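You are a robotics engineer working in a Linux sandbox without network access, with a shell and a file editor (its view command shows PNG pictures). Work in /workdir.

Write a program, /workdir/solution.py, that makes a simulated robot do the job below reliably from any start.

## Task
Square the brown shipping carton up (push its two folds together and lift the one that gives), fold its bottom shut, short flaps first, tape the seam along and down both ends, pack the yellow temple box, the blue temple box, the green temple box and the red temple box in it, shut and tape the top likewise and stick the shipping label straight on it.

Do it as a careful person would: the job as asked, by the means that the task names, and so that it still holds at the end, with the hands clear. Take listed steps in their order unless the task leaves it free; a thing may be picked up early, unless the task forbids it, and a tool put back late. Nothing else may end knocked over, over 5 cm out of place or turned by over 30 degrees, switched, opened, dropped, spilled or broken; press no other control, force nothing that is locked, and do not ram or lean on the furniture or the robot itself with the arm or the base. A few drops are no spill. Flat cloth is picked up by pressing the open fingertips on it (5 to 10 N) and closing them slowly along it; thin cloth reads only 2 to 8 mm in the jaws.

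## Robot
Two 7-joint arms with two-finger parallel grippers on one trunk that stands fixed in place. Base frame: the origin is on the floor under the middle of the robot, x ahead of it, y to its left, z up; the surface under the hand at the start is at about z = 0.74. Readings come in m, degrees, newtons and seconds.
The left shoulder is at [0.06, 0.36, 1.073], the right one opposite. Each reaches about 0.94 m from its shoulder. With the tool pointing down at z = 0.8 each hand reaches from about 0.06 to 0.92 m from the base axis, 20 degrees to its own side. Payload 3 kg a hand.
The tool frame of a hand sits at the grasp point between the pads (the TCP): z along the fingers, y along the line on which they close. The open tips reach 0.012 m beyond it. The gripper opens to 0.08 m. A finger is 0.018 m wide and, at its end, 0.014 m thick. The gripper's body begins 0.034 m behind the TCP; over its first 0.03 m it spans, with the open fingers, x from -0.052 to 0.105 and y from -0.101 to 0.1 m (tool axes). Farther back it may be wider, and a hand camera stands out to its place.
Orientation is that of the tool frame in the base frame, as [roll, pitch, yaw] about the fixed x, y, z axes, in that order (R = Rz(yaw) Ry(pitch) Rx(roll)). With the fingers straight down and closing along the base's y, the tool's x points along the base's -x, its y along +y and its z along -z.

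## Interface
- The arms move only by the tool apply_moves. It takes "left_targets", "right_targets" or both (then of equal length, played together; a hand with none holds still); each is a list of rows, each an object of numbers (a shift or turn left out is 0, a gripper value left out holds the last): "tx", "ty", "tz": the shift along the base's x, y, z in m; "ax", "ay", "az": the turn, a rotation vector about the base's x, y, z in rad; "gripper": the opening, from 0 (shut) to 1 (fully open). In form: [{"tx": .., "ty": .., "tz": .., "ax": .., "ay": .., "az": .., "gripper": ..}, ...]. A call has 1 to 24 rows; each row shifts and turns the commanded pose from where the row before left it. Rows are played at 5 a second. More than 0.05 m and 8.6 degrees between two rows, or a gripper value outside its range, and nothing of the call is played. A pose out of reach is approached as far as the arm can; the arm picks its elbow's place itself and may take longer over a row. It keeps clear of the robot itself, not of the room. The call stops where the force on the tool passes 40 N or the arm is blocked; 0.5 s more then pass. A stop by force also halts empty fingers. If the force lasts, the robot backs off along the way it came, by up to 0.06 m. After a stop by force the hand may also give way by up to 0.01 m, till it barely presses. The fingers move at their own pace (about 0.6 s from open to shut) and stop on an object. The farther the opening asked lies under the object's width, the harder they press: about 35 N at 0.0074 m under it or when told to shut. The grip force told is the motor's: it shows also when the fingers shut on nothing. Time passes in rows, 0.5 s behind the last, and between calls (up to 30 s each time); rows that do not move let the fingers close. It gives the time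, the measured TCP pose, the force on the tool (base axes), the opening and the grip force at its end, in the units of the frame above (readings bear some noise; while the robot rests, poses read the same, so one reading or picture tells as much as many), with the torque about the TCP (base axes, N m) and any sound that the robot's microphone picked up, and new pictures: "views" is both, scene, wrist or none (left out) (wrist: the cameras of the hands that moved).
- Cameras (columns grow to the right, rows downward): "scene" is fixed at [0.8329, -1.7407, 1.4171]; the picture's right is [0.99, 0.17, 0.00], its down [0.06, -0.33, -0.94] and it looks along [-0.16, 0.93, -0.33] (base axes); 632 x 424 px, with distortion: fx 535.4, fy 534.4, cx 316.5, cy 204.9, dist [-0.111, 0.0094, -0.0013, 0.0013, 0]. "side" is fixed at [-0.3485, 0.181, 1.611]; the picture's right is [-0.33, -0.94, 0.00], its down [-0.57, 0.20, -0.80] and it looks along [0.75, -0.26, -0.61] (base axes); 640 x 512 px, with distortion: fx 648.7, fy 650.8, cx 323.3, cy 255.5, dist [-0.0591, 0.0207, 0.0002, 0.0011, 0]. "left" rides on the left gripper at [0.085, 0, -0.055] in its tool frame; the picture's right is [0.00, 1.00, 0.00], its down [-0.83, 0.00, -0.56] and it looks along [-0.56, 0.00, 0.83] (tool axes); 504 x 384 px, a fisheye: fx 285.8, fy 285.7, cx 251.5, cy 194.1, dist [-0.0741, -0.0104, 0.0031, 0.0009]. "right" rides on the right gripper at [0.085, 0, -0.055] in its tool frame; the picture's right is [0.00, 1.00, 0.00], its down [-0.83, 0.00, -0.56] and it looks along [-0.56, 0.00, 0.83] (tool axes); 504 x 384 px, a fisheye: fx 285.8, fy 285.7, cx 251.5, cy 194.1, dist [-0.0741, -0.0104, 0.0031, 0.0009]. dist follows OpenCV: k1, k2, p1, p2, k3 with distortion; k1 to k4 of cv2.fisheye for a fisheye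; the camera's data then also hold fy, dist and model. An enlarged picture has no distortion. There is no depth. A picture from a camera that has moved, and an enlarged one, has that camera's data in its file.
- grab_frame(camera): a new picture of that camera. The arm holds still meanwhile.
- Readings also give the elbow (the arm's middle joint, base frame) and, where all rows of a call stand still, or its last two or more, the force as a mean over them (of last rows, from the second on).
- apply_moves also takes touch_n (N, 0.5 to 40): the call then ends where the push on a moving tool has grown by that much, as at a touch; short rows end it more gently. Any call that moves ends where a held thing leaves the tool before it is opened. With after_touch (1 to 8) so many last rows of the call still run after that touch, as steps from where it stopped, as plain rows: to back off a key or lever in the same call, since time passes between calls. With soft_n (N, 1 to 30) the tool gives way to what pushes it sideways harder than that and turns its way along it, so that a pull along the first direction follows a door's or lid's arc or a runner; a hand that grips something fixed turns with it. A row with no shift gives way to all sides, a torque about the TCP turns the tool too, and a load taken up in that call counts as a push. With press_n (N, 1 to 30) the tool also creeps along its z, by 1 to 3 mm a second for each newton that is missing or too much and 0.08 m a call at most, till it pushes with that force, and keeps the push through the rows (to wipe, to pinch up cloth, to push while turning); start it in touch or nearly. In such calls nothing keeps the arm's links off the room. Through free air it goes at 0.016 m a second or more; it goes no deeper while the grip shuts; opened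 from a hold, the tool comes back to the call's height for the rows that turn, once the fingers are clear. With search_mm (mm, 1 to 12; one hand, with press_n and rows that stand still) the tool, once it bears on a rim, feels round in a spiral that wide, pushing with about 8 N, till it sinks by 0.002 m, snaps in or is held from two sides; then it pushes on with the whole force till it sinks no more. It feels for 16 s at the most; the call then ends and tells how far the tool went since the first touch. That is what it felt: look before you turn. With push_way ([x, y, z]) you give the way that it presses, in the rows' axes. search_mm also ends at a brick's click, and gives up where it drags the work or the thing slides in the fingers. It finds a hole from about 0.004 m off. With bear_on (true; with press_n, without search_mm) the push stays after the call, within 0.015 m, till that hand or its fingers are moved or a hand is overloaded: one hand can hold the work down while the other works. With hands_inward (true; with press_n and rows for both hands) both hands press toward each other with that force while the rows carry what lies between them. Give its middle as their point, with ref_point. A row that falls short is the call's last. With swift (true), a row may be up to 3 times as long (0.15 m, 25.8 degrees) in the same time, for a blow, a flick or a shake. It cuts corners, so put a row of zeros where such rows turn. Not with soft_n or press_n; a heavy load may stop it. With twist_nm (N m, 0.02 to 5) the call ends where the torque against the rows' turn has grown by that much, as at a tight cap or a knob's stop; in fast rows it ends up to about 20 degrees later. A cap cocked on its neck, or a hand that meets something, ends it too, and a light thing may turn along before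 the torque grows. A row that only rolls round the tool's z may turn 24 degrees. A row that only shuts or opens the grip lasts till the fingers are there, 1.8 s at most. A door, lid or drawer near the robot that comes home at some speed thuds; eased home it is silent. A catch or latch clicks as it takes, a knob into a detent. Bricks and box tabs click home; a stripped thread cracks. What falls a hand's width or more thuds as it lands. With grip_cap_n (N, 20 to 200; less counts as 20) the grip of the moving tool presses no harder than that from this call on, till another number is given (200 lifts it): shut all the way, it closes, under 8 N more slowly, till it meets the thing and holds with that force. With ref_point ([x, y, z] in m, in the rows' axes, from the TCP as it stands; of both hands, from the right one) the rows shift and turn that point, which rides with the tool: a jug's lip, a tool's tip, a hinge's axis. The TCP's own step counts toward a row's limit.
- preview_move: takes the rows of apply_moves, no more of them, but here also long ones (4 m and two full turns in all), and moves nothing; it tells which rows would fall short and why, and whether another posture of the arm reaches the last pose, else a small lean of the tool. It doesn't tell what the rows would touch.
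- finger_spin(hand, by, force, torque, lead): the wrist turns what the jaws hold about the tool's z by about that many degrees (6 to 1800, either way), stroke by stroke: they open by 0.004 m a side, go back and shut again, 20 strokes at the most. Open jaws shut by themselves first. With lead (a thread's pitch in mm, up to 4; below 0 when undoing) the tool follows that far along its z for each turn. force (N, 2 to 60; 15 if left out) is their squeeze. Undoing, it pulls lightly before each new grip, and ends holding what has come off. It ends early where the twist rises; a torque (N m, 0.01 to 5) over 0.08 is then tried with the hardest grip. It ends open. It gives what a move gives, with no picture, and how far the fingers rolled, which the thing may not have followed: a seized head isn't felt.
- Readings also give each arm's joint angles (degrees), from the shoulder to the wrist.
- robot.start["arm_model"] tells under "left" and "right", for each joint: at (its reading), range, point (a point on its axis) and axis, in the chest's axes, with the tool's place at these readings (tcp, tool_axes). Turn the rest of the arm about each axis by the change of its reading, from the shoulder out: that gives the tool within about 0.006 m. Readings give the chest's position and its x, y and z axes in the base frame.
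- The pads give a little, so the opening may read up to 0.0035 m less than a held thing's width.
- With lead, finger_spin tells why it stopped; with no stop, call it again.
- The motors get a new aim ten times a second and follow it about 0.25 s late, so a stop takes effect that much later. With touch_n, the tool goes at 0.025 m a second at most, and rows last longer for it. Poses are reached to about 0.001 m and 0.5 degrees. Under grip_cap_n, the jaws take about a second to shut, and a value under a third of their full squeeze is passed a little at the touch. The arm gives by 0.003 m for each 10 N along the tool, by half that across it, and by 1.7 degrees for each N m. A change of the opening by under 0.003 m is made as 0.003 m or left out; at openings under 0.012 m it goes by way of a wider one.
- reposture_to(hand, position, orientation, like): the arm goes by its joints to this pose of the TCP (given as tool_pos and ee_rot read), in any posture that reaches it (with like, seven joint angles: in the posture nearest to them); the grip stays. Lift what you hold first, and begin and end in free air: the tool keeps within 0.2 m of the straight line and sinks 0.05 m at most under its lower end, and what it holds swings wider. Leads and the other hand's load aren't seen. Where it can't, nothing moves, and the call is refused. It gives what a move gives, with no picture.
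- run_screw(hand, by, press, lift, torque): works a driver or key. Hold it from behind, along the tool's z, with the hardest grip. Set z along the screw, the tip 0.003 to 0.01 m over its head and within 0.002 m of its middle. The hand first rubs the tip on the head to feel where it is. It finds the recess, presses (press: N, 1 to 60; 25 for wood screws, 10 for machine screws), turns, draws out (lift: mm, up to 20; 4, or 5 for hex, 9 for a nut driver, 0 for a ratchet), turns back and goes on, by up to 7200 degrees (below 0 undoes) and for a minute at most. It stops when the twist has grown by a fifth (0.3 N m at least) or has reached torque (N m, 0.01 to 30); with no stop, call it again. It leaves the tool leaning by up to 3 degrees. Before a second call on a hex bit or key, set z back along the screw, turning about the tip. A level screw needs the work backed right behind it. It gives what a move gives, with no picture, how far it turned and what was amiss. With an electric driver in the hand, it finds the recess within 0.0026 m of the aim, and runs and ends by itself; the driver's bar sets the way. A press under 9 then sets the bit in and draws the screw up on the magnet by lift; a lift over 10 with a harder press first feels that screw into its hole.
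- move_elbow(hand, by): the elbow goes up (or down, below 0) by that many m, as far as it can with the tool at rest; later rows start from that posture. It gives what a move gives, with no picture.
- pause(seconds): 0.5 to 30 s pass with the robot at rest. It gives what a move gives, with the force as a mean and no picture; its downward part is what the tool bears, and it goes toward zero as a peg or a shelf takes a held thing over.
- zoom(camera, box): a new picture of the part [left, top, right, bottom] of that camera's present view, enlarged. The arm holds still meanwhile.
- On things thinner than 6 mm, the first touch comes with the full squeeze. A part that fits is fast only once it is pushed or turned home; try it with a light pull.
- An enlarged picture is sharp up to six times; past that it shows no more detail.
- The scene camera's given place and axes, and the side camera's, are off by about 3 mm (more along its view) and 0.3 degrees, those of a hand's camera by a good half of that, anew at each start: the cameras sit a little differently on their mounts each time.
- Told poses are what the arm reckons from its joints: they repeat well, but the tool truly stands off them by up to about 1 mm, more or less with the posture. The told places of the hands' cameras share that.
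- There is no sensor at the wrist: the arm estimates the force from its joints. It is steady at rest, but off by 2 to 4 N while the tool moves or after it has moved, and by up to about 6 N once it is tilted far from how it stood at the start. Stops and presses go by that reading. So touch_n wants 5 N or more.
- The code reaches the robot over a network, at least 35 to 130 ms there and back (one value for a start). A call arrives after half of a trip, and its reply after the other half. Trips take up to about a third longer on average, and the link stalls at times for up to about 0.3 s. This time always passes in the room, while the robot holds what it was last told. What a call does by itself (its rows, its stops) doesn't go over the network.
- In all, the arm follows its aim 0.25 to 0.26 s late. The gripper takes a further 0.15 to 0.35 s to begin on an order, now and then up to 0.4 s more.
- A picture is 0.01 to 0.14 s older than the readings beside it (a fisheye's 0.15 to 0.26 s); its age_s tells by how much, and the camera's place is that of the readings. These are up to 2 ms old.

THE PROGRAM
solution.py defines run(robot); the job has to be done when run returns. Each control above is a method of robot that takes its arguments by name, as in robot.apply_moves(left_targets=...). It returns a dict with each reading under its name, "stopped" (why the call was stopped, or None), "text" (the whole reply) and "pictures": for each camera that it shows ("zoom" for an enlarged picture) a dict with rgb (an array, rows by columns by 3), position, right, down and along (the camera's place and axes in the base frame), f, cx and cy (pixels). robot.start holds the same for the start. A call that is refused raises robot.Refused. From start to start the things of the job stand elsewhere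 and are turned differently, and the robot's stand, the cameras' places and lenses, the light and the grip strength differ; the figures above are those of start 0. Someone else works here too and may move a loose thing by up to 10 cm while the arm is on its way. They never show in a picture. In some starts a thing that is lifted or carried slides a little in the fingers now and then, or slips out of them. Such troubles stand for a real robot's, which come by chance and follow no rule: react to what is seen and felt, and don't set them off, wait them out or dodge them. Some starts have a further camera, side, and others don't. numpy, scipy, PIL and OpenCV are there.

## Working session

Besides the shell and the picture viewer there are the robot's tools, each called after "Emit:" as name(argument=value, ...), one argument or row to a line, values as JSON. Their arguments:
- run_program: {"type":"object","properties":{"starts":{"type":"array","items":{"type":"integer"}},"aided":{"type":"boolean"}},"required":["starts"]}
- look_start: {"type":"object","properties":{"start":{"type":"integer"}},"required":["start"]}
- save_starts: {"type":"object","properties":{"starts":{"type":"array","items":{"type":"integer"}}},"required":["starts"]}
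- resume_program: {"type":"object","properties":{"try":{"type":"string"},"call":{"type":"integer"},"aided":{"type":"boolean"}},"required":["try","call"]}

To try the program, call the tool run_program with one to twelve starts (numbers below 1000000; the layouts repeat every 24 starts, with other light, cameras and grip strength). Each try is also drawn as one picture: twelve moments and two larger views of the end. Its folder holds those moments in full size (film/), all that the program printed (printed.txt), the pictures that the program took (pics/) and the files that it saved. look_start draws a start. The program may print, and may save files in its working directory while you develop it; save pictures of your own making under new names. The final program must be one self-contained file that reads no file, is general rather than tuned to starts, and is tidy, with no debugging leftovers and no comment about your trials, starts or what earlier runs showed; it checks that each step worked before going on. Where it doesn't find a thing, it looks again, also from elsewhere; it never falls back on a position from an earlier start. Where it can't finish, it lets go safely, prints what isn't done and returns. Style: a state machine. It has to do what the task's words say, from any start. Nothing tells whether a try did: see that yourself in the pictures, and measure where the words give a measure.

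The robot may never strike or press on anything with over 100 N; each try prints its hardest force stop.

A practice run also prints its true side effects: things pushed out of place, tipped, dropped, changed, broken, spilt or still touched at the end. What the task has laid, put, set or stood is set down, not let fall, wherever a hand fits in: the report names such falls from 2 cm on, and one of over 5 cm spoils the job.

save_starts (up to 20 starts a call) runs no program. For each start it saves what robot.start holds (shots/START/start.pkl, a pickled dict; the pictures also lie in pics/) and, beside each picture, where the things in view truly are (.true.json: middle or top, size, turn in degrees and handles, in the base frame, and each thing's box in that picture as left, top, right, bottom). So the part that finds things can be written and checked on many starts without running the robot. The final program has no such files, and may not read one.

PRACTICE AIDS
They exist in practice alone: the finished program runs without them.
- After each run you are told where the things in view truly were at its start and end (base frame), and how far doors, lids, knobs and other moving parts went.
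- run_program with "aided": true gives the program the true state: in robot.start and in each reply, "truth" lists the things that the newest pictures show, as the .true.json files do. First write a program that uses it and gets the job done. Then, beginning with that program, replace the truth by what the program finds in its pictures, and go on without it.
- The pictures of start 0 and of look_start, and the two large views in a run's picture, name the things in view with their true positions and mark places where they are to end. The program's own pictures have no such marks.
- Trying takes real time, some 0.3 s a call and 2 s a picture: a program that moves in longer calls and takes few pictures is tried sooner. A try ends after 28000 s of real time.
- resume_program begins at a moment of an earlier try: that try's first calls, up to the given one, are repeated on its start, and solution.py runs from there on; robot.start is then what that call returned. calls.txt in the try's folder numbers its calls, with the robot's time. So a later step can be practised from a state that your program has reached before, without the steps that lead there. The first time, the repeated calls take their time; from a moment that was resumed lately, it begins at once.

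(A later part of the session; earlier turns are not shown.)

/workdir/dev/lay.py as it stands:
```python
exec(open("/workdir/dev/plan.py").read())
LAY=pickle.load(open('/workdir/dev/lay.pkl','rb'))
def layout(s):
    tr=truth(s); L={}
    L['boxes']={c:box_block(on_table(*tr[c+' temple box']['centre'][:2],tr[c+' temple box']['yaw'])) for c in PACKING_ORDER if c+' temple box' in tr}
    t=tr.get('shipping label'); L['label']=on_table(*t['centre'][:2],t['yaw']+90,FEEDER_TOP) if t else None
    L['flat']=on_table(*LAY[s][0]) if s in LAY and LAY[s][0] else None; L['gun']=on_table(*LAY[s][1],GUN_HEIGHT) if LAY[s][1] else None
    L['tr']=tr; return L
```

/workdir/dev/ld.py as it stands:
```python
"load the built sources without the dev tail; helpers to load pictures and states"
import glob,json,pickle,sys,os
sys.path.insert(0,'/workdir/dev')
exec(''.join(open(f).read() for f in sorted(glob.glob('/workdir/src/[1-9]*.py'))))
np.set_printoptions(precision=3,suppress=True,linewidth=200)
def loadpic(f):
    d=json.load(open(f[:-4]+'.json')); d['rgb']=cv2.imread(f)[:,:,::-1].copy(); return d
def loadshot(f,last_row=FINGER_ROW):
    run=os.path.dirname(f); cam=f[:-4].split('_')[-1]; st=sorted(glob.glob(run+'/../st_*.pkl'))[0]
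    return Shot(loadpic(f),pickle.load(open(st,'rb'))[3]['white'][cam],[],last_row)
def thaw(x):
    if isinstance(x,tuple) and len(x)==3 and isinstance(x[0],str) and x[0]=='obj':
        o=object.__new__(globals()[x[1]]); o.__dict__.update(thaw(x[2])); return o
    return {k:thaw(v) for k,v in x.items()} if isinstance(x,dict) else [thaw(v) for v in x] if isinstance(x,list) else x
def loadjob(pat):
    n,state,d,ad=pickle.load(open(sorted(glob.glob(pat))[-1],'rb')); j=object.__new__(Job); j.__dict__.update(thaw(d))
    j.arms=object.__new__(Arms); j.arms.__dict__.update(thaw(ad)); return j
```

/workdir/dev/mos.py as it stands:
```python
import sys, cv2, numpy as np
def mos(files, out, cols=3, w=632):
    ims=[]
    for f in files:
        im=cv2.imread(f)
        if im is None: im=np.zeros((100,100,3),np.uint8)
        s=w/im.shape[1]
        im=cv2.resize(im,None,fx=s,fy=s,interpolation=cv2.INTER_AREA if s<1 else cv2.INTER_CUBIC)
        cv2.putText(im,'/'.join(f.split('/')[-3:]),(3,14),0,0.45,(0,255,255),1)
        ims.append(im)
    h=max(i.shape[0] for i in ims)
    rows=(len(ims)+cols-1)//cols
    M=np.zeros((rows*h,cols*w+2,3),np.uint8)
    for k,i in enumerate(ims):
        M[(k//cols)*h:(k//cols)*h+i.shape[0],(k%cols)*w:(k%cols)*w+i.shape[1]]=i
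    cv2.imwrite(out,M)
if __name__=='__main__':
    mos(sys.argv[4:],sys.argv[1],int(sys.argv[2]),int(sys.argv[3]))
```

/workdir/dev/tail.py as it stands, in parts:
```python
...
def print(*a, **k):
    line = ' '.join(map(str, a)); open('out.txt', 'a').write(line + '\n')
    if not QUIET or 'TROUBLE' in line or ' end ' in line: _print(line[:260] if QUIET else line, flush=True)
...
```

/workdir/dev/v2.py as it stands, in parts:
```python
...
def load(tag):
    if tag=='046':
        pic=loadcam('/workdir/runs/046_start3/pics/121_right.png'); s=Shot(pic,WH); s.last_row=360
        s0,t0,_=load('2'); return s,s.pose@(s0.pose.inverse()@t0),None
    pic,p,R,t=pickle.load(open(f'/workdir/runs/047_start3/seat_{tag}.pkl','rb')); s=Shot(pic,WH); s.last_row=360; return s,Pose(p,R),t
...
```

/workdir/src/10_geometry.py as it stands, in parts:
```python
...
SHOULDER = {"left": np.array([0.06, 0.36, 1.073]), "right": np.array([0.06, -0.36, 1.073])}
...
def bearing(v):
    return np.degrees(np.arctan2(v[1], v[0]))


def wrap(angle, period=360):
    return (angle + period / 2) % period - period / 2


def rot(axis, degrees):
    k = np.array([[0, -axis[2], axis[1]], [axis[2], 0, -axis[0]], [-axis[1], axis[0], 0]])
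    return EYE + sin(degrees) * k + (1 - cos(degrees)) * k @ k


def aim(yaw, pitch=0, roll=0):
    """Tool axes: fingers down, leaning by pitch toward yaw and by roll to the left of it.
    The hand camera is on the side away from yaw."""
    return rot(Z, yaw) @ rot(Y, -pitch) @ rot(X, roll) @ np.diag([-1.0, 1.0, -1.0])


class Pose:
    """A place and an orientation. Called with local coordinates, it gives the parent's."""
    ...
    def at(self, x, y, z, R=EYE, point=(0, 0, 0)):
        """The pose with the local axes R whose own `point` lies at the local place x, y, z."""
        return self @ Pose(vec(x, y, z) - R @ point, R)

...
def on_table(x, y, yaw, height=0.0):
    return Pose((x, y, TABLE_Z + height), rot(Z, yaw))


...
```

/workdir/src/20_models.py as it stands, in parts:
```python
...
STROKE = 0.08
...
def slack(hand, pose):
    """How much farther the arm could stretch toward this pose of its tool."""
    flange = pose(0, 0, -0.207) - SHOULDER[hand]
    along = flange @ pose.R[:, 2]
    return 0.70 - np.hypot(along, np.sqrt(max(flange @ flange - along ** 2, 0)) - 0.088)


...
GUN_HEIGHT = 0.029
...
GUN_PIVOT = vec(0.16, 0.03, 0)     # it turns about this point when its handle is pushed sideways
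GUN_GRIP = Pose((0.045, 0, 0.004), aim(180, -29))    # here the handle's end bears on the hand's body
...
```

```bash
cd /workdir; cat > dev/g11.py <<'E'
exec(open("/workdir/dev/ld.py").read())
import pickle
LAY=pickle.load(open('/workdir/dev/lay.pkl','rb'))
for s in sorted(LAY):
    if not LAY[s][1]: print(s,'none'); continue
    g=on_table(*LAY[s][1],GUN_HEIGHT)
    def touching(turn, yaw, gap=0.0, pitch=40, x=-0.046):
        place = g.at(*GUN_PIVOT, rot(Z, turn), GUN_PIVOT)(x, -(0.013 + gap), 0.004)
        return Pose(place + rot(Z, yaw) @ Y * STROKE / 2, aim(yaw, pitch))
    def can(gun, margin): return slack("right", gun @ GUN_GRIP) > margin and wrap(gun.yaw - bearing(gun.p - SHOULDER["right"])) < 48 - 400 * margin
    a=next((a for a in range(0,-90,-2) if can(g.at(*GUN_PIVOT, rot(Z, a), GUN_PIVOT), 0.012)),None)
    print(s, np.round(g.p[:2],3), f"yaw{g.yaw:.0f} r{np.linalg.norm((g.p-SHOULDER['right'])[:2]):.3f} b{bearing(g.p-SHOULDER['right']):.0f} slack{slack('right',g@GUN_GRIP)*1000:.0f} need{a}", [int(slack('right',touching(0,g.yaw-d,0.007))*1000) for d in (20,30,40,50,60)], [int(slack('right',touching(0,g.yaw-d,0.007,50))*1000) for d in (40,50,60)])
E
python3 dev/g11.py
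```

```text
0 [ 0.9   -0.579] yaw67 r0.868 b-15 slack-83 need-38 [-27, -13, -4, 0, 0] [2, 7, 6]
1 [ 0.871 -0.641] yaw54 r0.858 b-19 slack-67 need-28 [2, 12, 16, 17, 14] [23, 23, 18]
2 [ 0.905 -0.537] yaw54 r0.863 b-12 slack-67 need-28 [10, 17, 18, 17, 12] [25, 21, 15]
3 [ 0.933 -0.544] yaw71 r0.892 b-12 slack-108 need-38 [-52, -38, -28, -23, -23] [-21, -16, -17]
4 [ 0.873 -0.57 ] yaw55 r0.840 b-15 slack-46 need-26 [26, 34, 38, 37, 33] [44, 42, 37]
5 [ 0.907 -0.537] yaw54 r0.865 b-12 slack-69 need-28 [8, 15, 17, 15, 10] [23, 19, 13]
6 [ 1.157 -0.515] yaw155 r1.108 b-8 slack-386 needNone [-475, -453, -429, -403, -378] [-451, -421, -391]
7 [ 0.984 -0.545] yaw91 r0.942 b-11 slack-175 need-58 [-151, -130, -113, -99, -90] [-110, -94, -83]
8 [ 0.915 -0.609] yaw56 r0.890 b-16 slack-98 need-38 [-27, -17, -13, -12, -15] [-5, -6, -11]
9 [ 0.863 -0.566] yaw54 r0.829 b-14 slack-35 need-24 [39, 46, 49, 48, 44] [55, 53, 46]
10 [ 0.91  -0.537] yaw54 r0.868 b-12 slack-72 need-30 [5, 11, 13, 11, 7] [20, 16, 10]
11 [ 0.902 -0.538] yaw54 r0.861 b-12 slack-65 need-26 [12, 19, 21, 19, 14] [27, 23, 17]
12 [ 0.909 -0.535] yaw54 r0.867 b-12 slack-70 need-30 [7, 13, 15, 13, 8] [21, 18, 11]
13 none
14 none
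15 none
16 [ 1.082 -0.445] yaw154 r1.025 b-5 slack-302 needNone [-384, -361, -336, -311, -286] [-357, -327, -297]
17 [ 0.91  -0.542] yaw56 r0.869 b-12 slack-74 need-30 [0, 8, 11, 9, 5] [17, 15, 9]
18 [ 0.964 -0.548] yaw79 r0.923 b-12 slack-146 need-48 [-103, -86, -73, -64, -60] [-67, -57, -52]
19 [ 1.089 -0.448] yaw154 r1.033 b-5 slack-309 needNone [-393, -370, -345, -320, -295] [-367, -336, -306]
20 [ 0.903 -0.606] yaw55 r0.879 b-16 slack-85 need-34 [-13, -4, 0, 0, -4] [6, 5, 0]
21 [ 0.907 -0.535] yaw55 r0.865 b-12 slack-68 need-28 [8, 15, 17, 15, 10] [23, 20, 13]
22 [ 0.921 -0.544] yaw60 r0.881 b-12 slack-88 need-34 [-17, -8, -3, -3, -6] [3, 2, -2]
23 none
```

View /workdir/runs/075_start6/film.png

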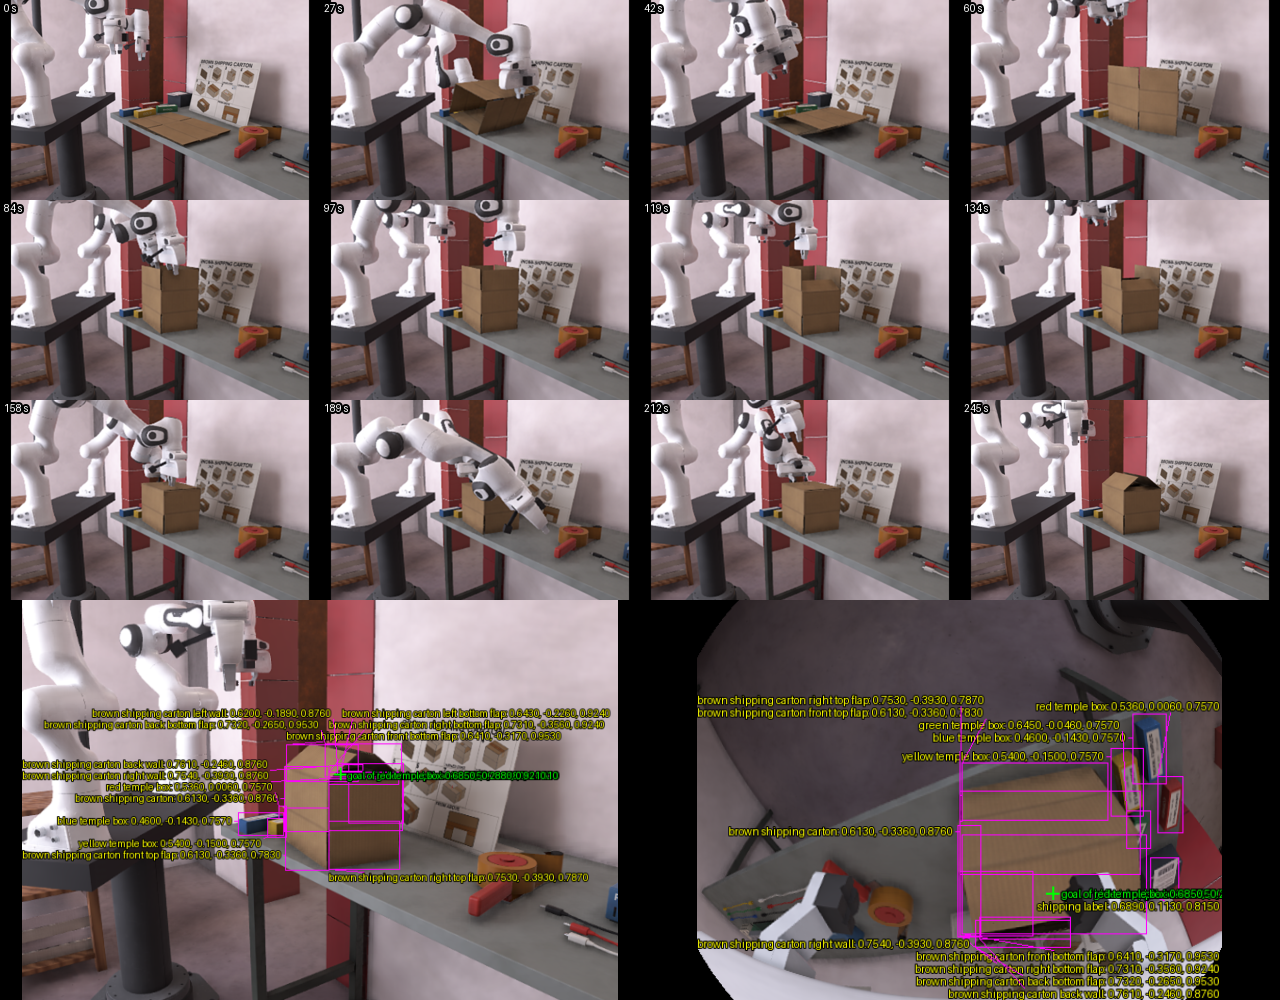

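```bash
cd /workdir; ls shots | tr '\n' ' '; cat > dev/g12.py <<'E'
import json,glob,re,pickle,numpy as np
for s in range(24):
    o=None
    for f in glob.glob(f'/workdir/shots/{s}/pics/*.true.json'):
        d=json.load(open(f)); d=d if isinstance(d,list) else d.get('things',d)
        for t in d:
            if 'gun' in t['name']: o=t
    print(s, o and (o.get('handles'),o['yaw']))
E
python3 dev/g12.py; python3 - <<'E'
exec(open("/workdir/dev/ld.py").read())
import pickle,glob
for f in sorted(glob.glob('/workdir/runs/0[3-7]*/st_00[23]_open_tube.pkl')):
    n,st,d,ad=pickle.load(open(f,'rb'))
    if d.get('gun'): g=d['gun'][2]; T=d['table'][2]; print(f.split('/')[3],np.round(g['p'][:2],3),round(bearing(g['R'][:,0])),round(np.linalg.norm((g['p']-SHOULDER['right'])[:2]),3), np.round(g['p'][:2]@rot(Z,-45)[:2,:2],3), np.round(T['p'][:2]@rot(Z,-45)[:2,:2],3)[1])
E
```

```text
0 1 10 11 12 13 14 15 16 17 18 19 2 20 21 22 23 3 4 5 6 7 8 9 0 None
1 None
2 None
3 None
4 None
5 None
6 None
7 None
8 None
9 None
10 None
11 None
12 None
13 None
14 None
15 None
16 None
17 None
18 None
19 None
20 None
21 None
22 None
23 None
031_start3 [ 0.902 -0.536] 54 0.86 [1.017 0.258] 0.15
032_start3 [ 0.902 -0.536] 54 0.86 [1.017 0.258] 0.15
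033_start3 [ 0.902 -0.536] 54 0.86 [1.017 0.258] 0.15
034_start3 [ 0.902 -0.536] 54 0.86 [1.017 0.258] 0.15
035_start3 [ 0.902 -0.536] 54 0.86 [1.017 0.258] 0.15
036_start3 [ 0.902 -0.536] 54 0.86 [1.017 0.258] 0.15
037_start3 [ 0.902 -0.536] 54 0.86 [1.017 0.258] 0.15
038_start3 [ 0.902 -0.536] 54 0.86 [1.017 0.258] 0.15
051_start4 [ 0.87 -0.57] 54 0.836 [1.018 0.212] 0.102
064_start5 [ 0.909 -0.537] 54 0.867 [1.022 0.264] 0.147
064_start7 [ 0.906 -0.534] 54 0.863 [1.018 0.263] 0.151
064_start9 [ 0.865 -0.57 ] 54 0.832 [1.015 0.209] 0.099
068_start11 [ 0.905 -0.541] 54 0.864 [1.022 0.257] 0.144
069_start10 [ 0.911 -0.536] 54 0.869 [1.023 0.265] 0.152
069_start2 [ 0.907 -0.538] 54 0.866 [1.022 0.261] 0.148
069_start5 [ 0.909 -0.537] 54 0.867 [1.022 0.263] 0.146
069_start9 [ 0.866 -0.57 ] 54 0.833 [1.015 0.209] 0.099
075_start0 [ 0.871 -0.568] 54 0.837 [1.017 0.214] 0.1
075_start1 [ 0.871 -0.643] 54 0.859 [1.07  0.161] 0.048
075_start10 [ 0.912 -0.536] 55 0.87 [1.024 0.266] 0.15
075_start2 [ 0.908 -0.539] 55 0.866 [1.023 0.261] 0.147
075_start6 [ 0.971 -0.603] 55 0.943 [1.113 0.26 ] 0.146
075_start9 [ 0.865 -0.57 ] 55 0.832 [1.015 0.209] 0.099
```

```bash
cd /workdir; cat > dev/g12.py <<'E'
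exec(open("/workdir/dev/lay.py").read())
T=rot(Z,-45)[:2,:2]
for s in range(24):
    L=layout(s); tr=L['tr']; f=lambda n: (np.round(np.array(tr[n]['centre'][:2])@T,3), tr[n]['yaw']) if n in tr else None
    print(s, f('shipping label'), 'carton', f('brown shipping carton') or (L['flat'] and (np.round(L['flat'].p[:2]@T,3), round(L['flat'].yaw))), 'gun', L['gun'] and np.round(L['gun'].p[:2]@T,2))
E
python3 dev/g12.py
```

```text
0 (array([0.332, 0.51 ]), -38.0) carton (array([0.602, 0.247]), -34.0) gun [1.05 0.23]
1 (array([0.418, 0.46 ]), -55.0) carton (array([0.638, 0.298]), -54.0) gun [1.07 0.16]
2 (array([0.35 , 0.547]), -45.0) carton (array([0.575, 0.337]), -45.0) gun [1.02 0.26]
3 (array([0.35 , 0.547]), -45.0) carton (array([0.575, 0.337]), -45.0) gun [1.04 0.28]
4 (array([0.379, 0.492]), -42.0) carton (array([0.583, 0.308]), -51.0) gun [1.02 0.21]
5 (array([0.364, 0.564]), -48.0) carton (array([0.596, 0.255]), -36.0) gun [1.02 0.26]
6 (array([0.407, 0.567]), -43.0) carton (array([0.652, 0.284]), -45) gun [1.18 0.45]
7 (array([0.35 , 0.547]), -45.0) carton (array([0.575, 0.337]), -45.0) gun [1.08 0.31]
8 (array([0.4  , 0.497]), -45.0) carton (array([0.625, 0.287]), -45.0) gun [1.08 0.22]
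9 (array([0.32 , 0.493]), -57.0) carton (array([0.585, 0.337]), -59.0) gun [1.01 0.21]
10 (array([0.35 , 0.547]), -45.0) carton (array([0.575, 0.337]), -45.0) gun [1.02 0.26]
11 (array([0.332, 0.556]), -59.0) carton (array([0.6  , 0.249]), -35.0) gun [1.02 0.26]
12 (array([0.335, 0.539]), -30.0) carton (array([0.585, 0.303]), -34.0) gun [1.02 0.26]
13 (array([0.351, 0.447]), -45.0) carton (array([0.575, 0.237]), -45.0) gun None
14 (array([0.35 , 0.547]), -45.0) carton (array([0.575, 0.337]), -45.0) gun None
15 (array([0.35 , 0.547]), -45.0) carton (array([0.575, 0.337]), -45.0) gun None
16 (array([0.35 , 0.547]), -45.0) carton (array([0.575, 0.337]), -45.0) gun [1.08 0.45]
17 (array([0.35 , 0.547]), -45.0) carton (array([0.575, 0.337]), -45.0) gun [1.03 0.26]
18 (array([0.35 , 0.547]), -45.0) carton (array([0.575, 0.337]), -45.0) gun [1.07 0.29]
19 (array([0.35 , 0.547]), -45.0) carton (array([0.575, 0.337]), -45.0) gun [1.09 0.45]
20 (array([0.375, 0.499]), -30.0) carton (array([0.653, 0.229]), -30.0) gun [1.07 0.21]
21 (array([0.35 , 0.547]), -45.0) carton (array([0.575, 0.337]), -45.0) gun [1.02 0.26]
22 (array([0.34 , 0.562]), -31.0) carton (array([0.576, 0.276]), -47.0) gun [1.04 0.27]
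23 (array([0.334, 0.473]), -47.0) carton (array([0.579, 0.217]), -31.0) gun None
```

```bash
cd /workdir; grep -n "" runs/075_start0/out.txt | sed -n '/take_label/,+14p' | cut -c1-170 | head -16; sed -n 527,544p runs/075_start0/log.txt | cut -c1-200; ls runs/075_start0/pics/*.png | tail -16 | tr '\n' ' '; ls runs/075_start0/fit_5[34]*
```

```text
141:515 take_label t=1021 real=1393
142:  519 see d[-0 -0] y-61.2 sh92 fl[90 90 90 90] s0.90 err[-1 1] 0.2 Kb90 Kt90 Ft90 Lb90 Lt90 Lw88 Rt90 
143:533 lay_label t=1058 real=1424
144:541 press_label t=1081 real=1458
145:  544 see d[0 0] y-61.0 sh92 fl[90 90 90 90] s0.91 err[0 0] -0.0 Kb90 Kt90 Fb90 Ft90 Lb90 Lt90 Lw88 Rb90 Rt90 
146:544 TROUBLE press_label the label does not lie on the carton ['press_label:1667', 'ssl:1931']
147:  544  Kb90 Kt90 Fb90 Ft90 Lb90 Lt90 Lw88 Rb90 Rt90  l[-595 -2 400] F[0 -1 1] w0 e0 r[-26 42 329] F[0 -1 -2] w0 e1
148:544 recover_labelling t=1089 real=1470
149:550 press_label t=1101 real=1490
150:  553 see d[-1 0] y-60.7 sh92 fl[90 90 90 90] s0.91 err[1 -0] -0.3 Kb90 Kt90 Fb90 Ft90 Lb90 Lt90 Lw88 Rb90 Rt90 
151:553 TROUBLE press_label the label does not lie on the carton ['press_label:1667', 'ssl:1931']
152:  553  Kb90 Kt90 Fb90 Ft90 Lb90 Lt90 Lw88 Rb90 Rt90  l[-595 1 400] F[1 2 2] w0 e0 r[-24 41 330] F[0 -1 -2] w0 e1
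153:553 recover_labelling t=1106 real=1503
154:559 press_label t=1118 real=1523
155:  562 see d[0 -1] y-61.0 sh92 fl[90 90 90 90] s0.91 err[0 1] -0.0 Kb90 Kt90 Fb90 Ft90 Lb90 Lt90 Lw88 Rb90 Rt90 
527 apply_moves t=1048.2 r[573 97 830] F[1 1 -3] w52.1 q[-15 65 55 104 -126 18 -18]    | Kb90 Kt90 Fb90 Ft90 Lb90 Lt90 Lw88  cart[-3 0] 0.2
528 apply_moves t=1049.5 r[575 99 845] F[1 -1 -4] w52.1 q[-15 63 55 105 -123 17 -20]    | Kb90 Kt90 Fb90 Ft90 Lb90 Lt90 Lw88  cart[-3 0] 0.2
529 apply_moves t=1050.7 r[575 99 845] F[1 1 -2] w30.0 q[-15 63 55 105 -123 17 -20]    | Kb90 Kt90 Fb90 Ft90 Lb90 Lt90 Lw88  cart[-3 0] 0.2
530 apply_moves t=1051.9 r[569 92 841] F[2 1 -3] w30.0 q[-16 63 56 106 -125 18 -18]    | Kb90 Kt90 Fb90 Ft90 Lb90 Lt90 Lw88  cart[-3 0] 0.2
531 apply_moves t=1053.1 r[569 92 841] F[3 1 -4] w0.4 q[-16 63 56 106 -125 18 -18]    | Kb90 Kt90 Fb90 Ft90 Lb90 Lt90 Lw88  cart[-3 0] 0.2
532 apply_moves t=1056.2 r[576 100 940] F[2 1 -3] w0.4 q[-18 50 59 110 -103 15 -31]    | Kb90 Kt90 Fb90 Ft90 Lb90 Lt90 Lw88  cart[-3 0] 0.2
533 apply_moves t=1057.8 r[512 18 1004] F[2 2 -4] w0.4 q[-40 30 72 130 -97 5 -29]    | Kb90 Kt90 Fb90 Ft90 Lb90 Lt90 Lw88  cart[-3 0] 0.2
534 reposture_to t=1062.2 r[603 -282 1020] F[1 0 -2] w0.4 q[-70 64 87 108 -20 79 -183]    | Kb90 Kt90 Fb90 Ft90 Lb90 Lt90 Lw88 Rb90  cart[-3 0] 0.2
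535 apply_moves t=1065.6 l[538 -166 1115] F[1 -1 2] w0.0 q[34 20 15 90 -2 56 -12] r[603 -283 950] F[2 1 -3] w0.4 q[-69 68 81 110 -24 73 -186]    | Kb90 Kt90 Fb90 Ft90 Lb90 Lt90 Lw88 Rb90  cart[-3 0] 0
536 grab_frame t=None     | Kb90 Kt90 Fb90 Ft90 Lt90 Lw88 Rb90  cart[-3 0] 0.2
537 apply_moves t=1071.5 r[654 -283 895] F[0 0 -3] w0.4 q[-58 72 74 97 -27 75 -190]    | Kb90 Kt90 Fb90 Ft90 Lb90 Lt90 Lw88 Rb90  cart[-3 0] 0.2
538 apply_moves t=1074.0 r[656 -287 872] F[1 1 -3] w0.4 q[-58 74 72 96 -28 74 -191]    | Kb90 Kt90 Fb90 Ft90 Lb90 Lt90 Lw88 Rb90  cart[-3 0] 0.2
539 apply_moves t=1075.4 r[654 -286 876] F[1 -0 -3] w12.4 q[-58 74 72 97 -28 74 -191]    | Kb90 Kt90 Fb90 Ft90 Lb90 Lt90 Rb90  cart[-3 0] 0.2
540 apply_moves t=1077.8 r[675 -323 876] F[2 0 -3] w12.4 q[-57 74 71 89 -27 79 -194]    | Kb90 Kt90 Fb90 Ft90 Lb90 Lt90 Rb90  cart[-3 0] 0.2
541 apply_moves t=1081.0 l[300 260 1139] F[-0 -1 0] w0.0 q[22 -57 -0 154 0 82 -23] r[690 -350 1014] F[2 1 -4] w12.4 q[-57 66 78 80 -20 92 -192]    | Kb90 Kt90 Fb90 Ft90 Lb90 Lt90 Lw88 Rb90  cart[-3 0]
542 reposture_to t=1085.3 r[500 -500 1120] F[0 -1 -3] w12.4 q[-18 -17 0 130 0 67 -37]    | Kb90 Kt90 Fb90 Ft90 Lb90 Lt90 Lw88 Rb90  cart[-3 0] 0.2
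543 apply_moves t=1088.9 r[615 -217 1070] F[-0 -1 -2] w0.4 q[4 3 14 116 -18 60 -91]    | Kb90 Kt90 Fb90 Ft90 Lb90 Lt90 Lw88 Rb90  cart[-3 0] 0.2
544 grab_frame t=None     | Kb90 Kt90 Fb90 Ft90 Lb90 Lt90 Lw88 Rb90 Rt90  cart[-3 0] 0.2
runs/075_start0/pics/556_right.png runs/075_start0/pics/564_right.png runs/075_start0/pics/570_right.png runs/075_start0/pics/573_left.png runs/075_start0/pics/574_right.png runs/075_start0/pics/577_right.png runs/075_start0/pics/592_left.png runs/075_start0/pics/600_right.png runs/075_start0/pics/605_left.png runs/075_start0/pics/610_right.png runs/075_start0/pics/615_left.png runs/075_start0/pics/619_right.png runs/075_start0/pics/624_left.png runs/075_start0/pics/628_right.png runs/075_start0/pics/633_left.png runs/075_start0/pics/637_right.png runs/075_start0/fit_536_124.jpg
runs/075_start0/fit_544_125.jpg
runs/075_start0/fit_544_126.jpg
```

```bash
cd /workdir/runs; ls 075_start0/film | tr '\n' ' '; python3 ../dev/mos.py /tmp/m.png 3 500 075_start0/pics/592_left.png 075_start0/pics/600_right.png 075_start0/pics/605_left.png 075_start0/fit_536_124.jpg $(ls 075_start1/fit_* | tail -5 | head -1) $(ls 075_start10/fit_* | tail -5 | head -1); for s in 1 9 10; do grep -E "stuck" 075_start$s/out.txt; done; cat ../dev/exp_label.py | head -5
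```

```text
00_0s.png 01_47s.png 02_87s.png 03_144s.png 04_207s.png 05_286s.png 06_399s.png 07_550s.png 08_725s.png 09_894s.png 10_1045s.png 11_1163s.png   518 stuck [19 40] 0.8 s0.97 true[16 41 105] 0 tilt0
  532 stuck [19 41] 0.5 s0.99 true[16 41 105] 0 tilt0
  653 stuck [18 40] 0.2 s0.98 true[16 41 105] 1 tilt0
  667 stuck [18 41] 0.6 s0.98 true[16 42 105] 1 tilt0
  560 stuck [16 41] -0.6 s0.99 true[16 38 105] 0 tilt0
  574 stuck [16 42] -0.4 s0.98 true[17 38 105] 0 tilt0
def lab(tag):
    j = D.job; a = j.arms; a.shot('left'); t = D.truth.get('shipping label'); H = a.pose('right')
    print(D.n, tag, 'L', mm(L0.local(t['centre'])), t['yaw'], t['tilt'], mm(np.array(t['foot_top_z']) - L0.p[2]), 'inhand', mm(H.local(t['centre'])), 'tcp', mm(L0.local(H.p)), 'F', mm(a.force('right') @ L0.R, 1), f"w{a.opening('right')*1000:.1f}", mm(a.joints('right'), 1), a.listen().split(), t['n'] - D.n)
def open_tube(s):
    global L0
```

View /tmp/m.png

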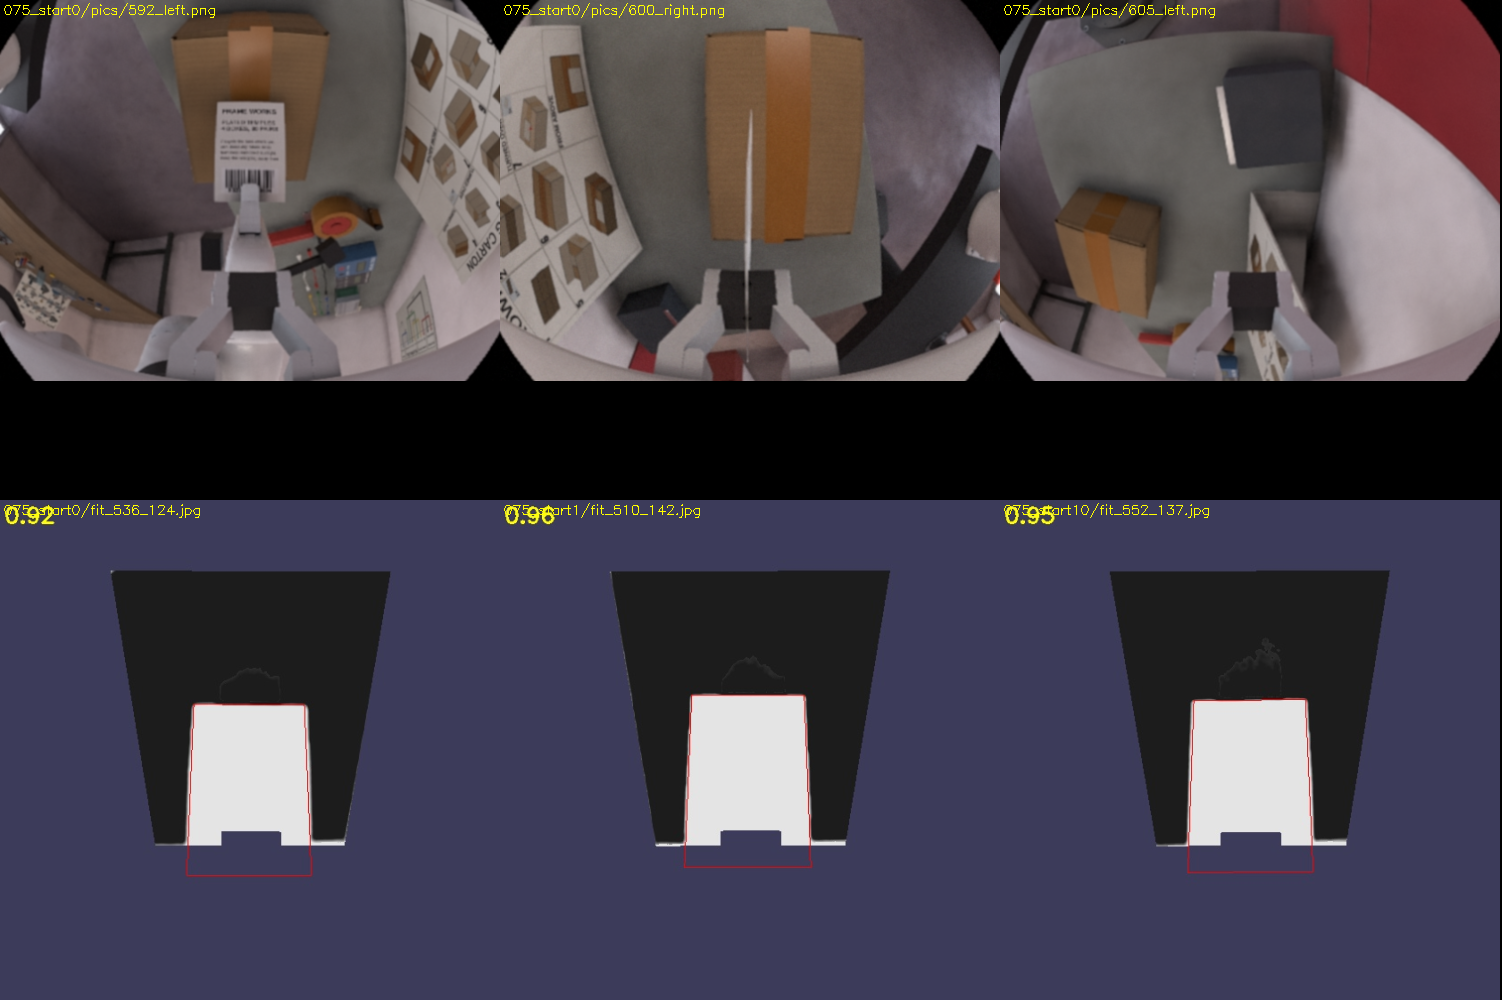

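```bash
cd /workdir/runs; c(){ sed -n "$2p" 075_start$1/log.txt | sed -E 's/stopped in row ([0-9]+).*\|/STOP\1 |/; s/right hand out of reach, approached as far as the arm can//; s/apply_moves/am/' | cut -c1-${3:-190}; }; echo S0; c 0 389,399; echo S10; c 10 403,414 260; echo S10b; c 10 43,45; echo S1; c 1 178,183 220
```

```text
S0
389 am t=791.6 l[532 -151 890] F[-0 -0 1] w47.7 q[74 35 -26 107 125 19 -121]    | Kb90 Kt90 Fb90 Ft90 Lb90 Lt90 Lw88  cart[-0 -0] -0.7
390 am t=795.6 l[559 -69 1135] F[1 -2 0] w0.0 q[65 16 -36 95 41 71 -164]    | Kb90 Kt90 Fb90 Ft90 Lb90 Lt90 Lw88 Rb90 Rt90  cart[-0 -0] -0.7
391 reposture_to t=797.4 l[559 -71 1136] F[-0 -1 1] w0.0 q[36 14 -2 95 32 68 -159]    | Kb90 Kt90 Fb90 Ft90 Lb90 Lt90 Lw88 Rb90 Rt90  cart[-0 -0] -0.7
392 am t=799.4 r[585 -262 1046] F[2 2 6] w21.8 q[-84 26 86 155 -18 -32 -22] rip   | Kb90 Kt90 Ft90 Lt90 Lw88 Rb90 Rt90  cart[-0 -0] -0.7
393 am t=801.1 r[576 -249 1046] F[4 1 11] w21.8 q[-84 30 93 157 -4 -33 -35]    | Kb90 Kt90 Ft90 Lt90 Lw88 Rb90 Rt90  cart[-0 -0] -0.7
394 am t=802.9 r[569 -239 1046] F[3 1 16] w21.8 q[-85 28 95 158 -3 -32 -34] rip   | Kb90 Kt90 Ft90 Lb90 Lt90 Lw88 Rt90  cart[-0 -0] -0.7
395 am t=804.7 r[560 -228 1046] F[5 2 23] w21.8 q[-87 25 98 159 -4 -33 -31]    | Kb90 Kt90 Ft90 Lb90 Lt90 Lw88 Rt90  cart[-0 -0] -0.7
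396 am t=806.5 r[551 -217 1047] F[4 -1 33] w21.8 q[-87 25 101 160 2 -33 -34] rip   | Kt90 Ft90 Lb90 Lt90 Lw88 Rt90  cart[-0 -0] -0.7
397 am t=808.2 r[546 -207 1047] F[1 2 -1] w21.8 q[-89 22 104 161 -1 -32 -30] rip STOP6 | Kb90 Kt90 Ft90 Lb90 Lt90 Lw88 Rt90  cart[-0 -0] -0.7
398 am t=809.8 r[545 -207 1095] F[1 2 -8] w21.8 q[-109 25 127 160 6 -23 -33]    | Kb90 Kt90 Ft90 Lb90 Lt90 Lw88 Rt90  cart[-0 -0] -0.7
399 reposture_to t=812.4 r[752 -554 1054] F[2 2 -8] w21.8 q[-82 63 74 97 24 45 -38] snap   | Kb90 Kt90 Ft90 Lb90 Lt90 Lw88 Rb90 Rt90  cart[-0 -0] -0.7
S10
403 am t=833.5 r[660 -296 1042] F[1 -3 1] w22.1 q[-60 25 52 134 -58 -28 22] rip   | Kb90 Kt90 Fb90 Ft90 Lb90 Lt90 Lw88  cart[-4 -3] 0.2
404 am t=835.1 r[651 -281 1043] F[1 -3 2] w22.1 q[-57 21 51 137 -53 -30 18] rip   | Kb90 Kt90 Fb90 Ft90 Lb90 Lt90 Lw88  cart[-4 -3] 0.2
405 am t=836.6 r[642 -264 1044] F[1 -2 2] w22.1 q[-52 18 49 140 -46 -32 15]    | Kb90 Kt90 Fb90 Ft90 Lb90 Lt90 Lw88  cart[-4 -3] 0.2
406 am t=838.2 r[633 -247 1045] F[1 -1 1] w22.1 q[-51 15 50 143 -39 -33 10] rip   | Kb90 Kt90 Fb90 Ft90 Lb90 Lt90 Lw88  cart[-4 -3] 0.2
407 am t=839.4 l[568 -118 890] F[-2 -1 1] w47.9 q[51 33 -6 105 120 16 -128]    | Kb90 Kt90 Fb90 Ft90 Lb90 Lt90 Lw88  cart[-4 -3] 0.2
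408 am t=843.3 l[600 -38 1135] F[-0 -0 -1] w0.0 q[39 18 -12 89 35 73 -164]    | Kb90 Kt90 Fb90 Ft90 Lb90 Lt90 Lw88 Rb90 Rt90  cart[-4 -3] 0.2
409 reposture_to t=844.4 l[600 -37 1137] F[-2 -1 -1] w0.0 q[34 17 -7 90 34 72 -163]    | Kb90 Kt90 Fb90 Ft90 Lb90 Lt90 Lw88 Rb90 Rt90  cart[-4 -3] 0.2
410 am t=846.2 r[624 -229 1046] F[0 -1 6] w22.1 q[-56 15 61 146 -28 -32 -1] rip   | Kb90 Kt90 Ft90 Lt90 Lw88 Rb90 Rt90  cart[-4 -3] 0.2
411 am t=848.0 r[614 -212 1047] F[0 -2 6] w21.9 q[-64 19 76 149 -7 -32 -21]    | Kb90 Kt90 Ft90 Lb90 Lt90 Lw88 Rb90 Rt90  cart[-4 -3] 0.2
412 am t=849.2 r[609 -206 1048] F[1 -0 2] w21.9 q[-63 18 76 150 -7 -33 -20] rip  : row 3 (row 3: joint 6 at its end (1 is at the shoulder); short by 0.004 m and 1.0 degrees) | Kb90 Kt90 Ft90 Lb90 Lt90 Lw88 Rt90  cart[-4 -3] 0.2
413 am t=850.8 r[609 -205 1094] F[2 -1 -6] w21.9 q[-88 15 100 149 -13 -25 -12]    | Kt90 Ft90 Lb90 Lt90 Lw88 Rt90  cart[-4 -3] 0.2
414 reposture_to t=853.4 r[787 -523 1055] F[1 -1 -6] w21.9 q[-75 64 73 92 24 42 -36] snap   | Kt90 Ft90 Lb90 Lt90 Lw88 Rt90  cart[-4 -3] 0.2
S10b
43 am t=94.2 l[300 259 1140] F[1 -3 1] w34.2 q[20 -57 2 154 2 82 -24] r[717 -322 1053] F[-2 0 0] w0.0 q[-24 23 32 94 -13 67 -19]    | Lw88  cart[-4 -3] -0.7
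44 am t=96.2 r[717 -322 1021] F[-0 2 5] w0.0 q[-26 25 34 96 -16 63 -18]    | Lw88  cart[-4 -3] -0.7
45 am t=100.8 r[683 -249 964] F[-3 4 7] w5.3 q[-23 23 35 110 -16 47 -10]  STOP19 | Kt2 Lw88 Rb72  cart[-2 -0] 1.3
S1
178 am t=382.6 l[598 -202 996] F[-3 1 -1] w79.9 q[76 41 -41 91 86 43 -90] r[679 -561 994] F[-1 -0 -1] w0.0 q[-66 38 42 97 39 69 -164]    | Kb90 Fb90 Lb90 Lw89 Rb90  cart[119 16] -27.2
179 am t=386.2 l[474 -225 1136] F[-0 1 0] w79.9 q[113 37 -73 94 42 52 -12] r[563 -434 1158] F[0 0 0] w0.0 q[-67 -20 51 119 20 72 -58]    | Kb90 Lb90 Lw89 Rb90  cart[-0 5] -1.5
180 grab_frame t=None     | Kb90 Lb90 Lw89 Rb90  cart[-0 5] -1.5
181 grab_frame t=None     | Kb90 Lw89 Rb90  cart[-0 5] -1.5
182 am t=394.5 l[474 -225 1018] F[-1 0 0] w79.9 q[110 42 -64 102 50 40 -18] r[563 -434 1040] F[1 -1 0] w0.0 q[-69 -12 58 131 17 53 -56]    | Kb90 Lw89 Rb90  cart[-1 2] -0.3
183 am t=399.5 l[474 -225 919] F[-0 2 -1] w79.9 q[104 48 -54 102 60 32 -24] r[563 -433 942] F[0 -0 -0] w0.0 q[-68 6 59 137 -3 36 -43]  STOP22 | Kb90 Lw89 Rb90  cart[-1 2] -0.3
```

```bash
cd /workdir/runs; grep -h " lay " 075_start{0,1,9,10}/out.txt | cut -c1-120 | awk '{print}' | grep -E "lay (75|60|45|30|-114|-190)" | cut -d' ' -f3- | cut -c1-110
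```

```text
104-106 lay 75..75 depth2.5 w21.8 q[-93 52 91 127 21 19 -56] cart[-3 -0] -0.6 r
110-111 lay 60..60 depth2.5 w21.8 q[-94 74 92 131 -51 19 -6] cart[-3 -0] -0.6 r
112-113 lay 45..45 depth2.5 w21.8 q[-95 75 94 134 -70 19 8] cart[-3 -0] -0.6 
113-117 lay 30..-10 depth2.5 w21.8 q[-97 57 98 140 -96 9 36] cart[-3 -0] -0.6 rrr
120-127 lay -114..-114 depth2.5 w21.8 q[-94 57 115 150 -119 29 63] cart[-4 -3] -0.6 rrrrr
134-145 lay -190..-190 depth11.0 w21.8 q[-75 -17 141 149 -117 68 87] cart[13 4] 4.4 rr
376-378 lay 75..75 depth3.6 w21.8 q[-90 60 84 132 19 7 -61] cart[-0 -0] -0.7 r
381-382 lay 60..60 depth3.6 w21.8 q[-92 68 79 134 -52 4 -7] cart[-0 -0] -0.7 r
383-384 lay 45..45 depth3.6 w21.8 q[-88 55 75 134 -77 -7 19] cart[-0 -0] -0.7 r
384-388 lay 30..-10 depth3.6 w21.8 q[-80 21 76 151 -36 -32 -4] cart[-0 -0] -0.7 rr
391-397 lay -114..-114 depth3.6 w21.8 q[-89 22 104 161 -1 -32 -30] cart[-0 -0] -0.7 rrrr
437-440 lay 75..75 depth5.0 w22.1 q[-91 60 84 132 20 6 -62] cart[-4 -1] 0.1 rr
443-444 lay 60..60 depth5.0 w22.1 q[-92 67 79 134 -52 2 -6] cart[-4 -1] 0.1 r
446-447 lay 45..45 depth5.0 w22.1 q[-92 72 81 132 -95 8 28] cart[-4 -1] 0.1 
447-451 lay 30..-10 depth5.0 w22.1 q[-92 76 90 141 -126 23 52] cart[-4 -1] 0.1 rrr
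454-462 lay -114..-114 depth3.9 w21.8 q[-82 72 100 153 -138 48 67] cart[-4 -1] 0.1 rrrrr
469-490 lay -190..-190 depth1.6 w21.8 q[-3 48 59 144 -142 105 71] cart[-3 0] 0.1 r
107-109 lay 75..75 depth3.9 w22.0 q[-96 53 87 120 19 30 -59] cart[-3 3] -1.0 rr
113-114 lay 60..60 depth3.9 w22.0 q[-99 79 94 126 -39 29 -22] cart[-4 2] -1.0 r
114-115 lay 45..45 depth3.9 w22.0 q[-102 74 95 134 -44 22 -20] cart[-4 2] -1.0 
116-120 lay 30..-10 depth3.9 w22.0 q[-107 66 98 145 -70 12 1] cart[-4 2] -1.0 rrr
123-130 lay -114..-114 depth3.9 w22.0 q[-111 57 113 154 -114 13 50] cart[-8 -1] -1.0 rrrrr
137-144 lay -190..-190 depth5.4 w22.0 q[-76 -6 138 165 -127 77 91] cart[-1 1] 0.0 rrr
395-397 lay 75..75 depth4.9 w22.0 q[-100 61 86 136 19 10 -64] cart[-3 2] -0.1 r
400-401 lay 60..60 depth4.9 w22.0 q[-102 70 82 140 -44 5 -17] cart[-3 2] -0.1 r
402-403 lay 45..45 depth4.9 w22.0 q[-100 60 80 143 -66 -4 2] cart[-3 2] -0.1 
404-408 lay 30..-10 depth4.9 w22.0 q[-102 74 89 146 -125 18 48] cart[-3 2] -0.1 rrr
411-418 lay -114..-114 depth4.9 w22.0 q[-94 75 101 161 -139 44 64] cart[-3 2] -0.1 rrrrr
425-464 lay -190..-190 depth4.8 w22.0 q[-3 42 59 153 -138 106 78] cart[-2 3] -0.1 rsr
108-111 lay 75..75 depth5.7 w22.1 q[-90 50 88 122 20 24 -55] cart[0 3] -1.3 r
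115-116 lay 60..60 depth5.7 w22.2 q[-92 74 93 127 -44 23 -11] cart[0 3] -1.3 r
117-119 lay 45..45 depth6.6 w22.3 q[-93 74 94 131 -61 22 -1] cart[0 3] -1.3 r
120-124 lay 30..-10 depth6.6 w22.3 q[-96 65 98 140 -88 17 24] cart[0 3] -1.3 rr
127-136 lay -114..-114 depth4.6 w22.1 q[-93 59 113 149 -114 29 55] cart[-5 -0] -0.3 rrrrr
143-151 lay -190..-190 depth8.3 w22.1 q[-73 -17 138 150 -116 68 86] cart[3 2] -0.3 rrr
401-403 lay 75..75 depth6.4 w22.1 q[-90 58 84 132 18 8 -60] cart[3 2] -0.9 r
406-407 lay 60..60 depth6.4 w22.1 q[-92 67 80 135 -48 5 -9] cart[3 2] -0.9 r
409-411 lay 45..45 depth7.6 w22.1 q[-93 71 81 134 -88 9 23] cart[3 2] -0.9 r
411-415 lay 30..-10 depth7.6 w22.2 q[-93 72 90 141 -123 21 52] cart[3 2] -0.9 rr
418-426 lay -114..-114 depth6.6 w22.1 q[-83 71 100 153 -136 46 68] cart[3 2] -0.9 rrrrr
433-481 lay -190..-190 depth8.2 w22.1 q[-2 44 60 145 -137 103 72] cart[4 1] -0.9 
541-545 lay 75..75 depth9.1 w22.5 q[-90 58 83 131 19 9 -60] cart[1 1] -0.5 r
548-550 lay 60..60 depth10.6 w22.8 q[-92 67 79 134 -48 5 -9] cart[1 1] -0.5 r
552-554 lay 45..45 depth11.7 w23.1 q[-92 70 81 133 -90 8 24] cart[1 1] -0.5 r
554-559 lay 30..-10 depth10.6 w23.2 q[-92 72 89 140 -124 22 52] cart[1 1] -0.5 rrr
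562-572 lay -114..-114 depth7.2 w22.1 q[-82 69 100 153 -136 46 68] cart[1 1] -0.5 rrrr
579-599 lay -190..-190 depth6.0 w22.1 q[-0 45 57 144 -138 103 73] cart[1 1] -0.5 rrsr
116-118 lay 75..75 depth2.5 w22.1 q[-81 50 87 123 21 16 -52] cart[-5 -2] -0.6 rr
123-125 lay 60..60 depth3.7 w22.2 q[-83 78 92 123 -64 22 6] cart[-5 -2] -0.6 r
126-127 lay 45..45 depth3.7 w22.2 q[-83 76 94 127 -79 22 17] cart[-5 -2] -0.6 
127-132 lay 30..-10 depth2.6 w22.2 q[-83 64 98 134 -102 21 41] cart[-5 -2] -0.6 rrr
135-143 lay -114..-114 depth1.6 w21.9 q[-78 57 109 142 -119 36 63] cart[-5 -5] -0.6 rrrrr
150-154 lay -190..-190 depth0.0 w21.9 q[-60 -34 125 136 -108 53 86] cart[-5 -2] -0.6 rr
394-396 lay 75..75 depth3.7 w21.9 q[-81 58 81 126 21 5 -59] cart[-4 -3] 0.2 rr
399-400 lay 60..60 depth3.7 w21.9 q[-82 65 76 128 -54 1 1] cart[-4 -3] 0.2 r
401-402 lay 45..45 depth3.7 w22.1 q[-74 46 66 125 -84 -13 37] cart[-4 -3] 0.2 r
402-406 lay 30..-10 depth3.7 w22.1 q[-51 15 50 143 -39 -33 10] cart[-4 -3] 0.2 rrr
409-412 lay -114..-114 depth3.7 w21.9 q[-63 18 76 150 -7 -33 -20] cart[-4 -3] 0.2 rr
457-459 lay 75..75 depth3.6 w21.9 q[-80 58 80 125 20 6 -59] cart[-6 -4] -0.3 rr
462-463 lay 60..60 depth3.6 w21.9 q[-82 67 77 126 -55 3 1] cart[-6 -4] -0.3 
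464-465 lay 45..45 depth3.6 w21.9 q[-79 57 73 125 -86 -4 31] cart[-6 -4] -0.3 r
465-469 lay 30..-10 depth3.6 w21.9 q[-81 65 87 131 -126 18 62] cart[-6 -4] -0.3 rrr
472-479 lay -114..-114 depth3.6 w21.9 q[-72 60 97 143 -136 42 75] cart[-6 -4] -0.3 rrrrr
486-506 lay -190..-190 depth-1.4 w21.9 q[2 49 55 135 -141 99 69] cart[-5 -4] -0.3 rsrsr
```

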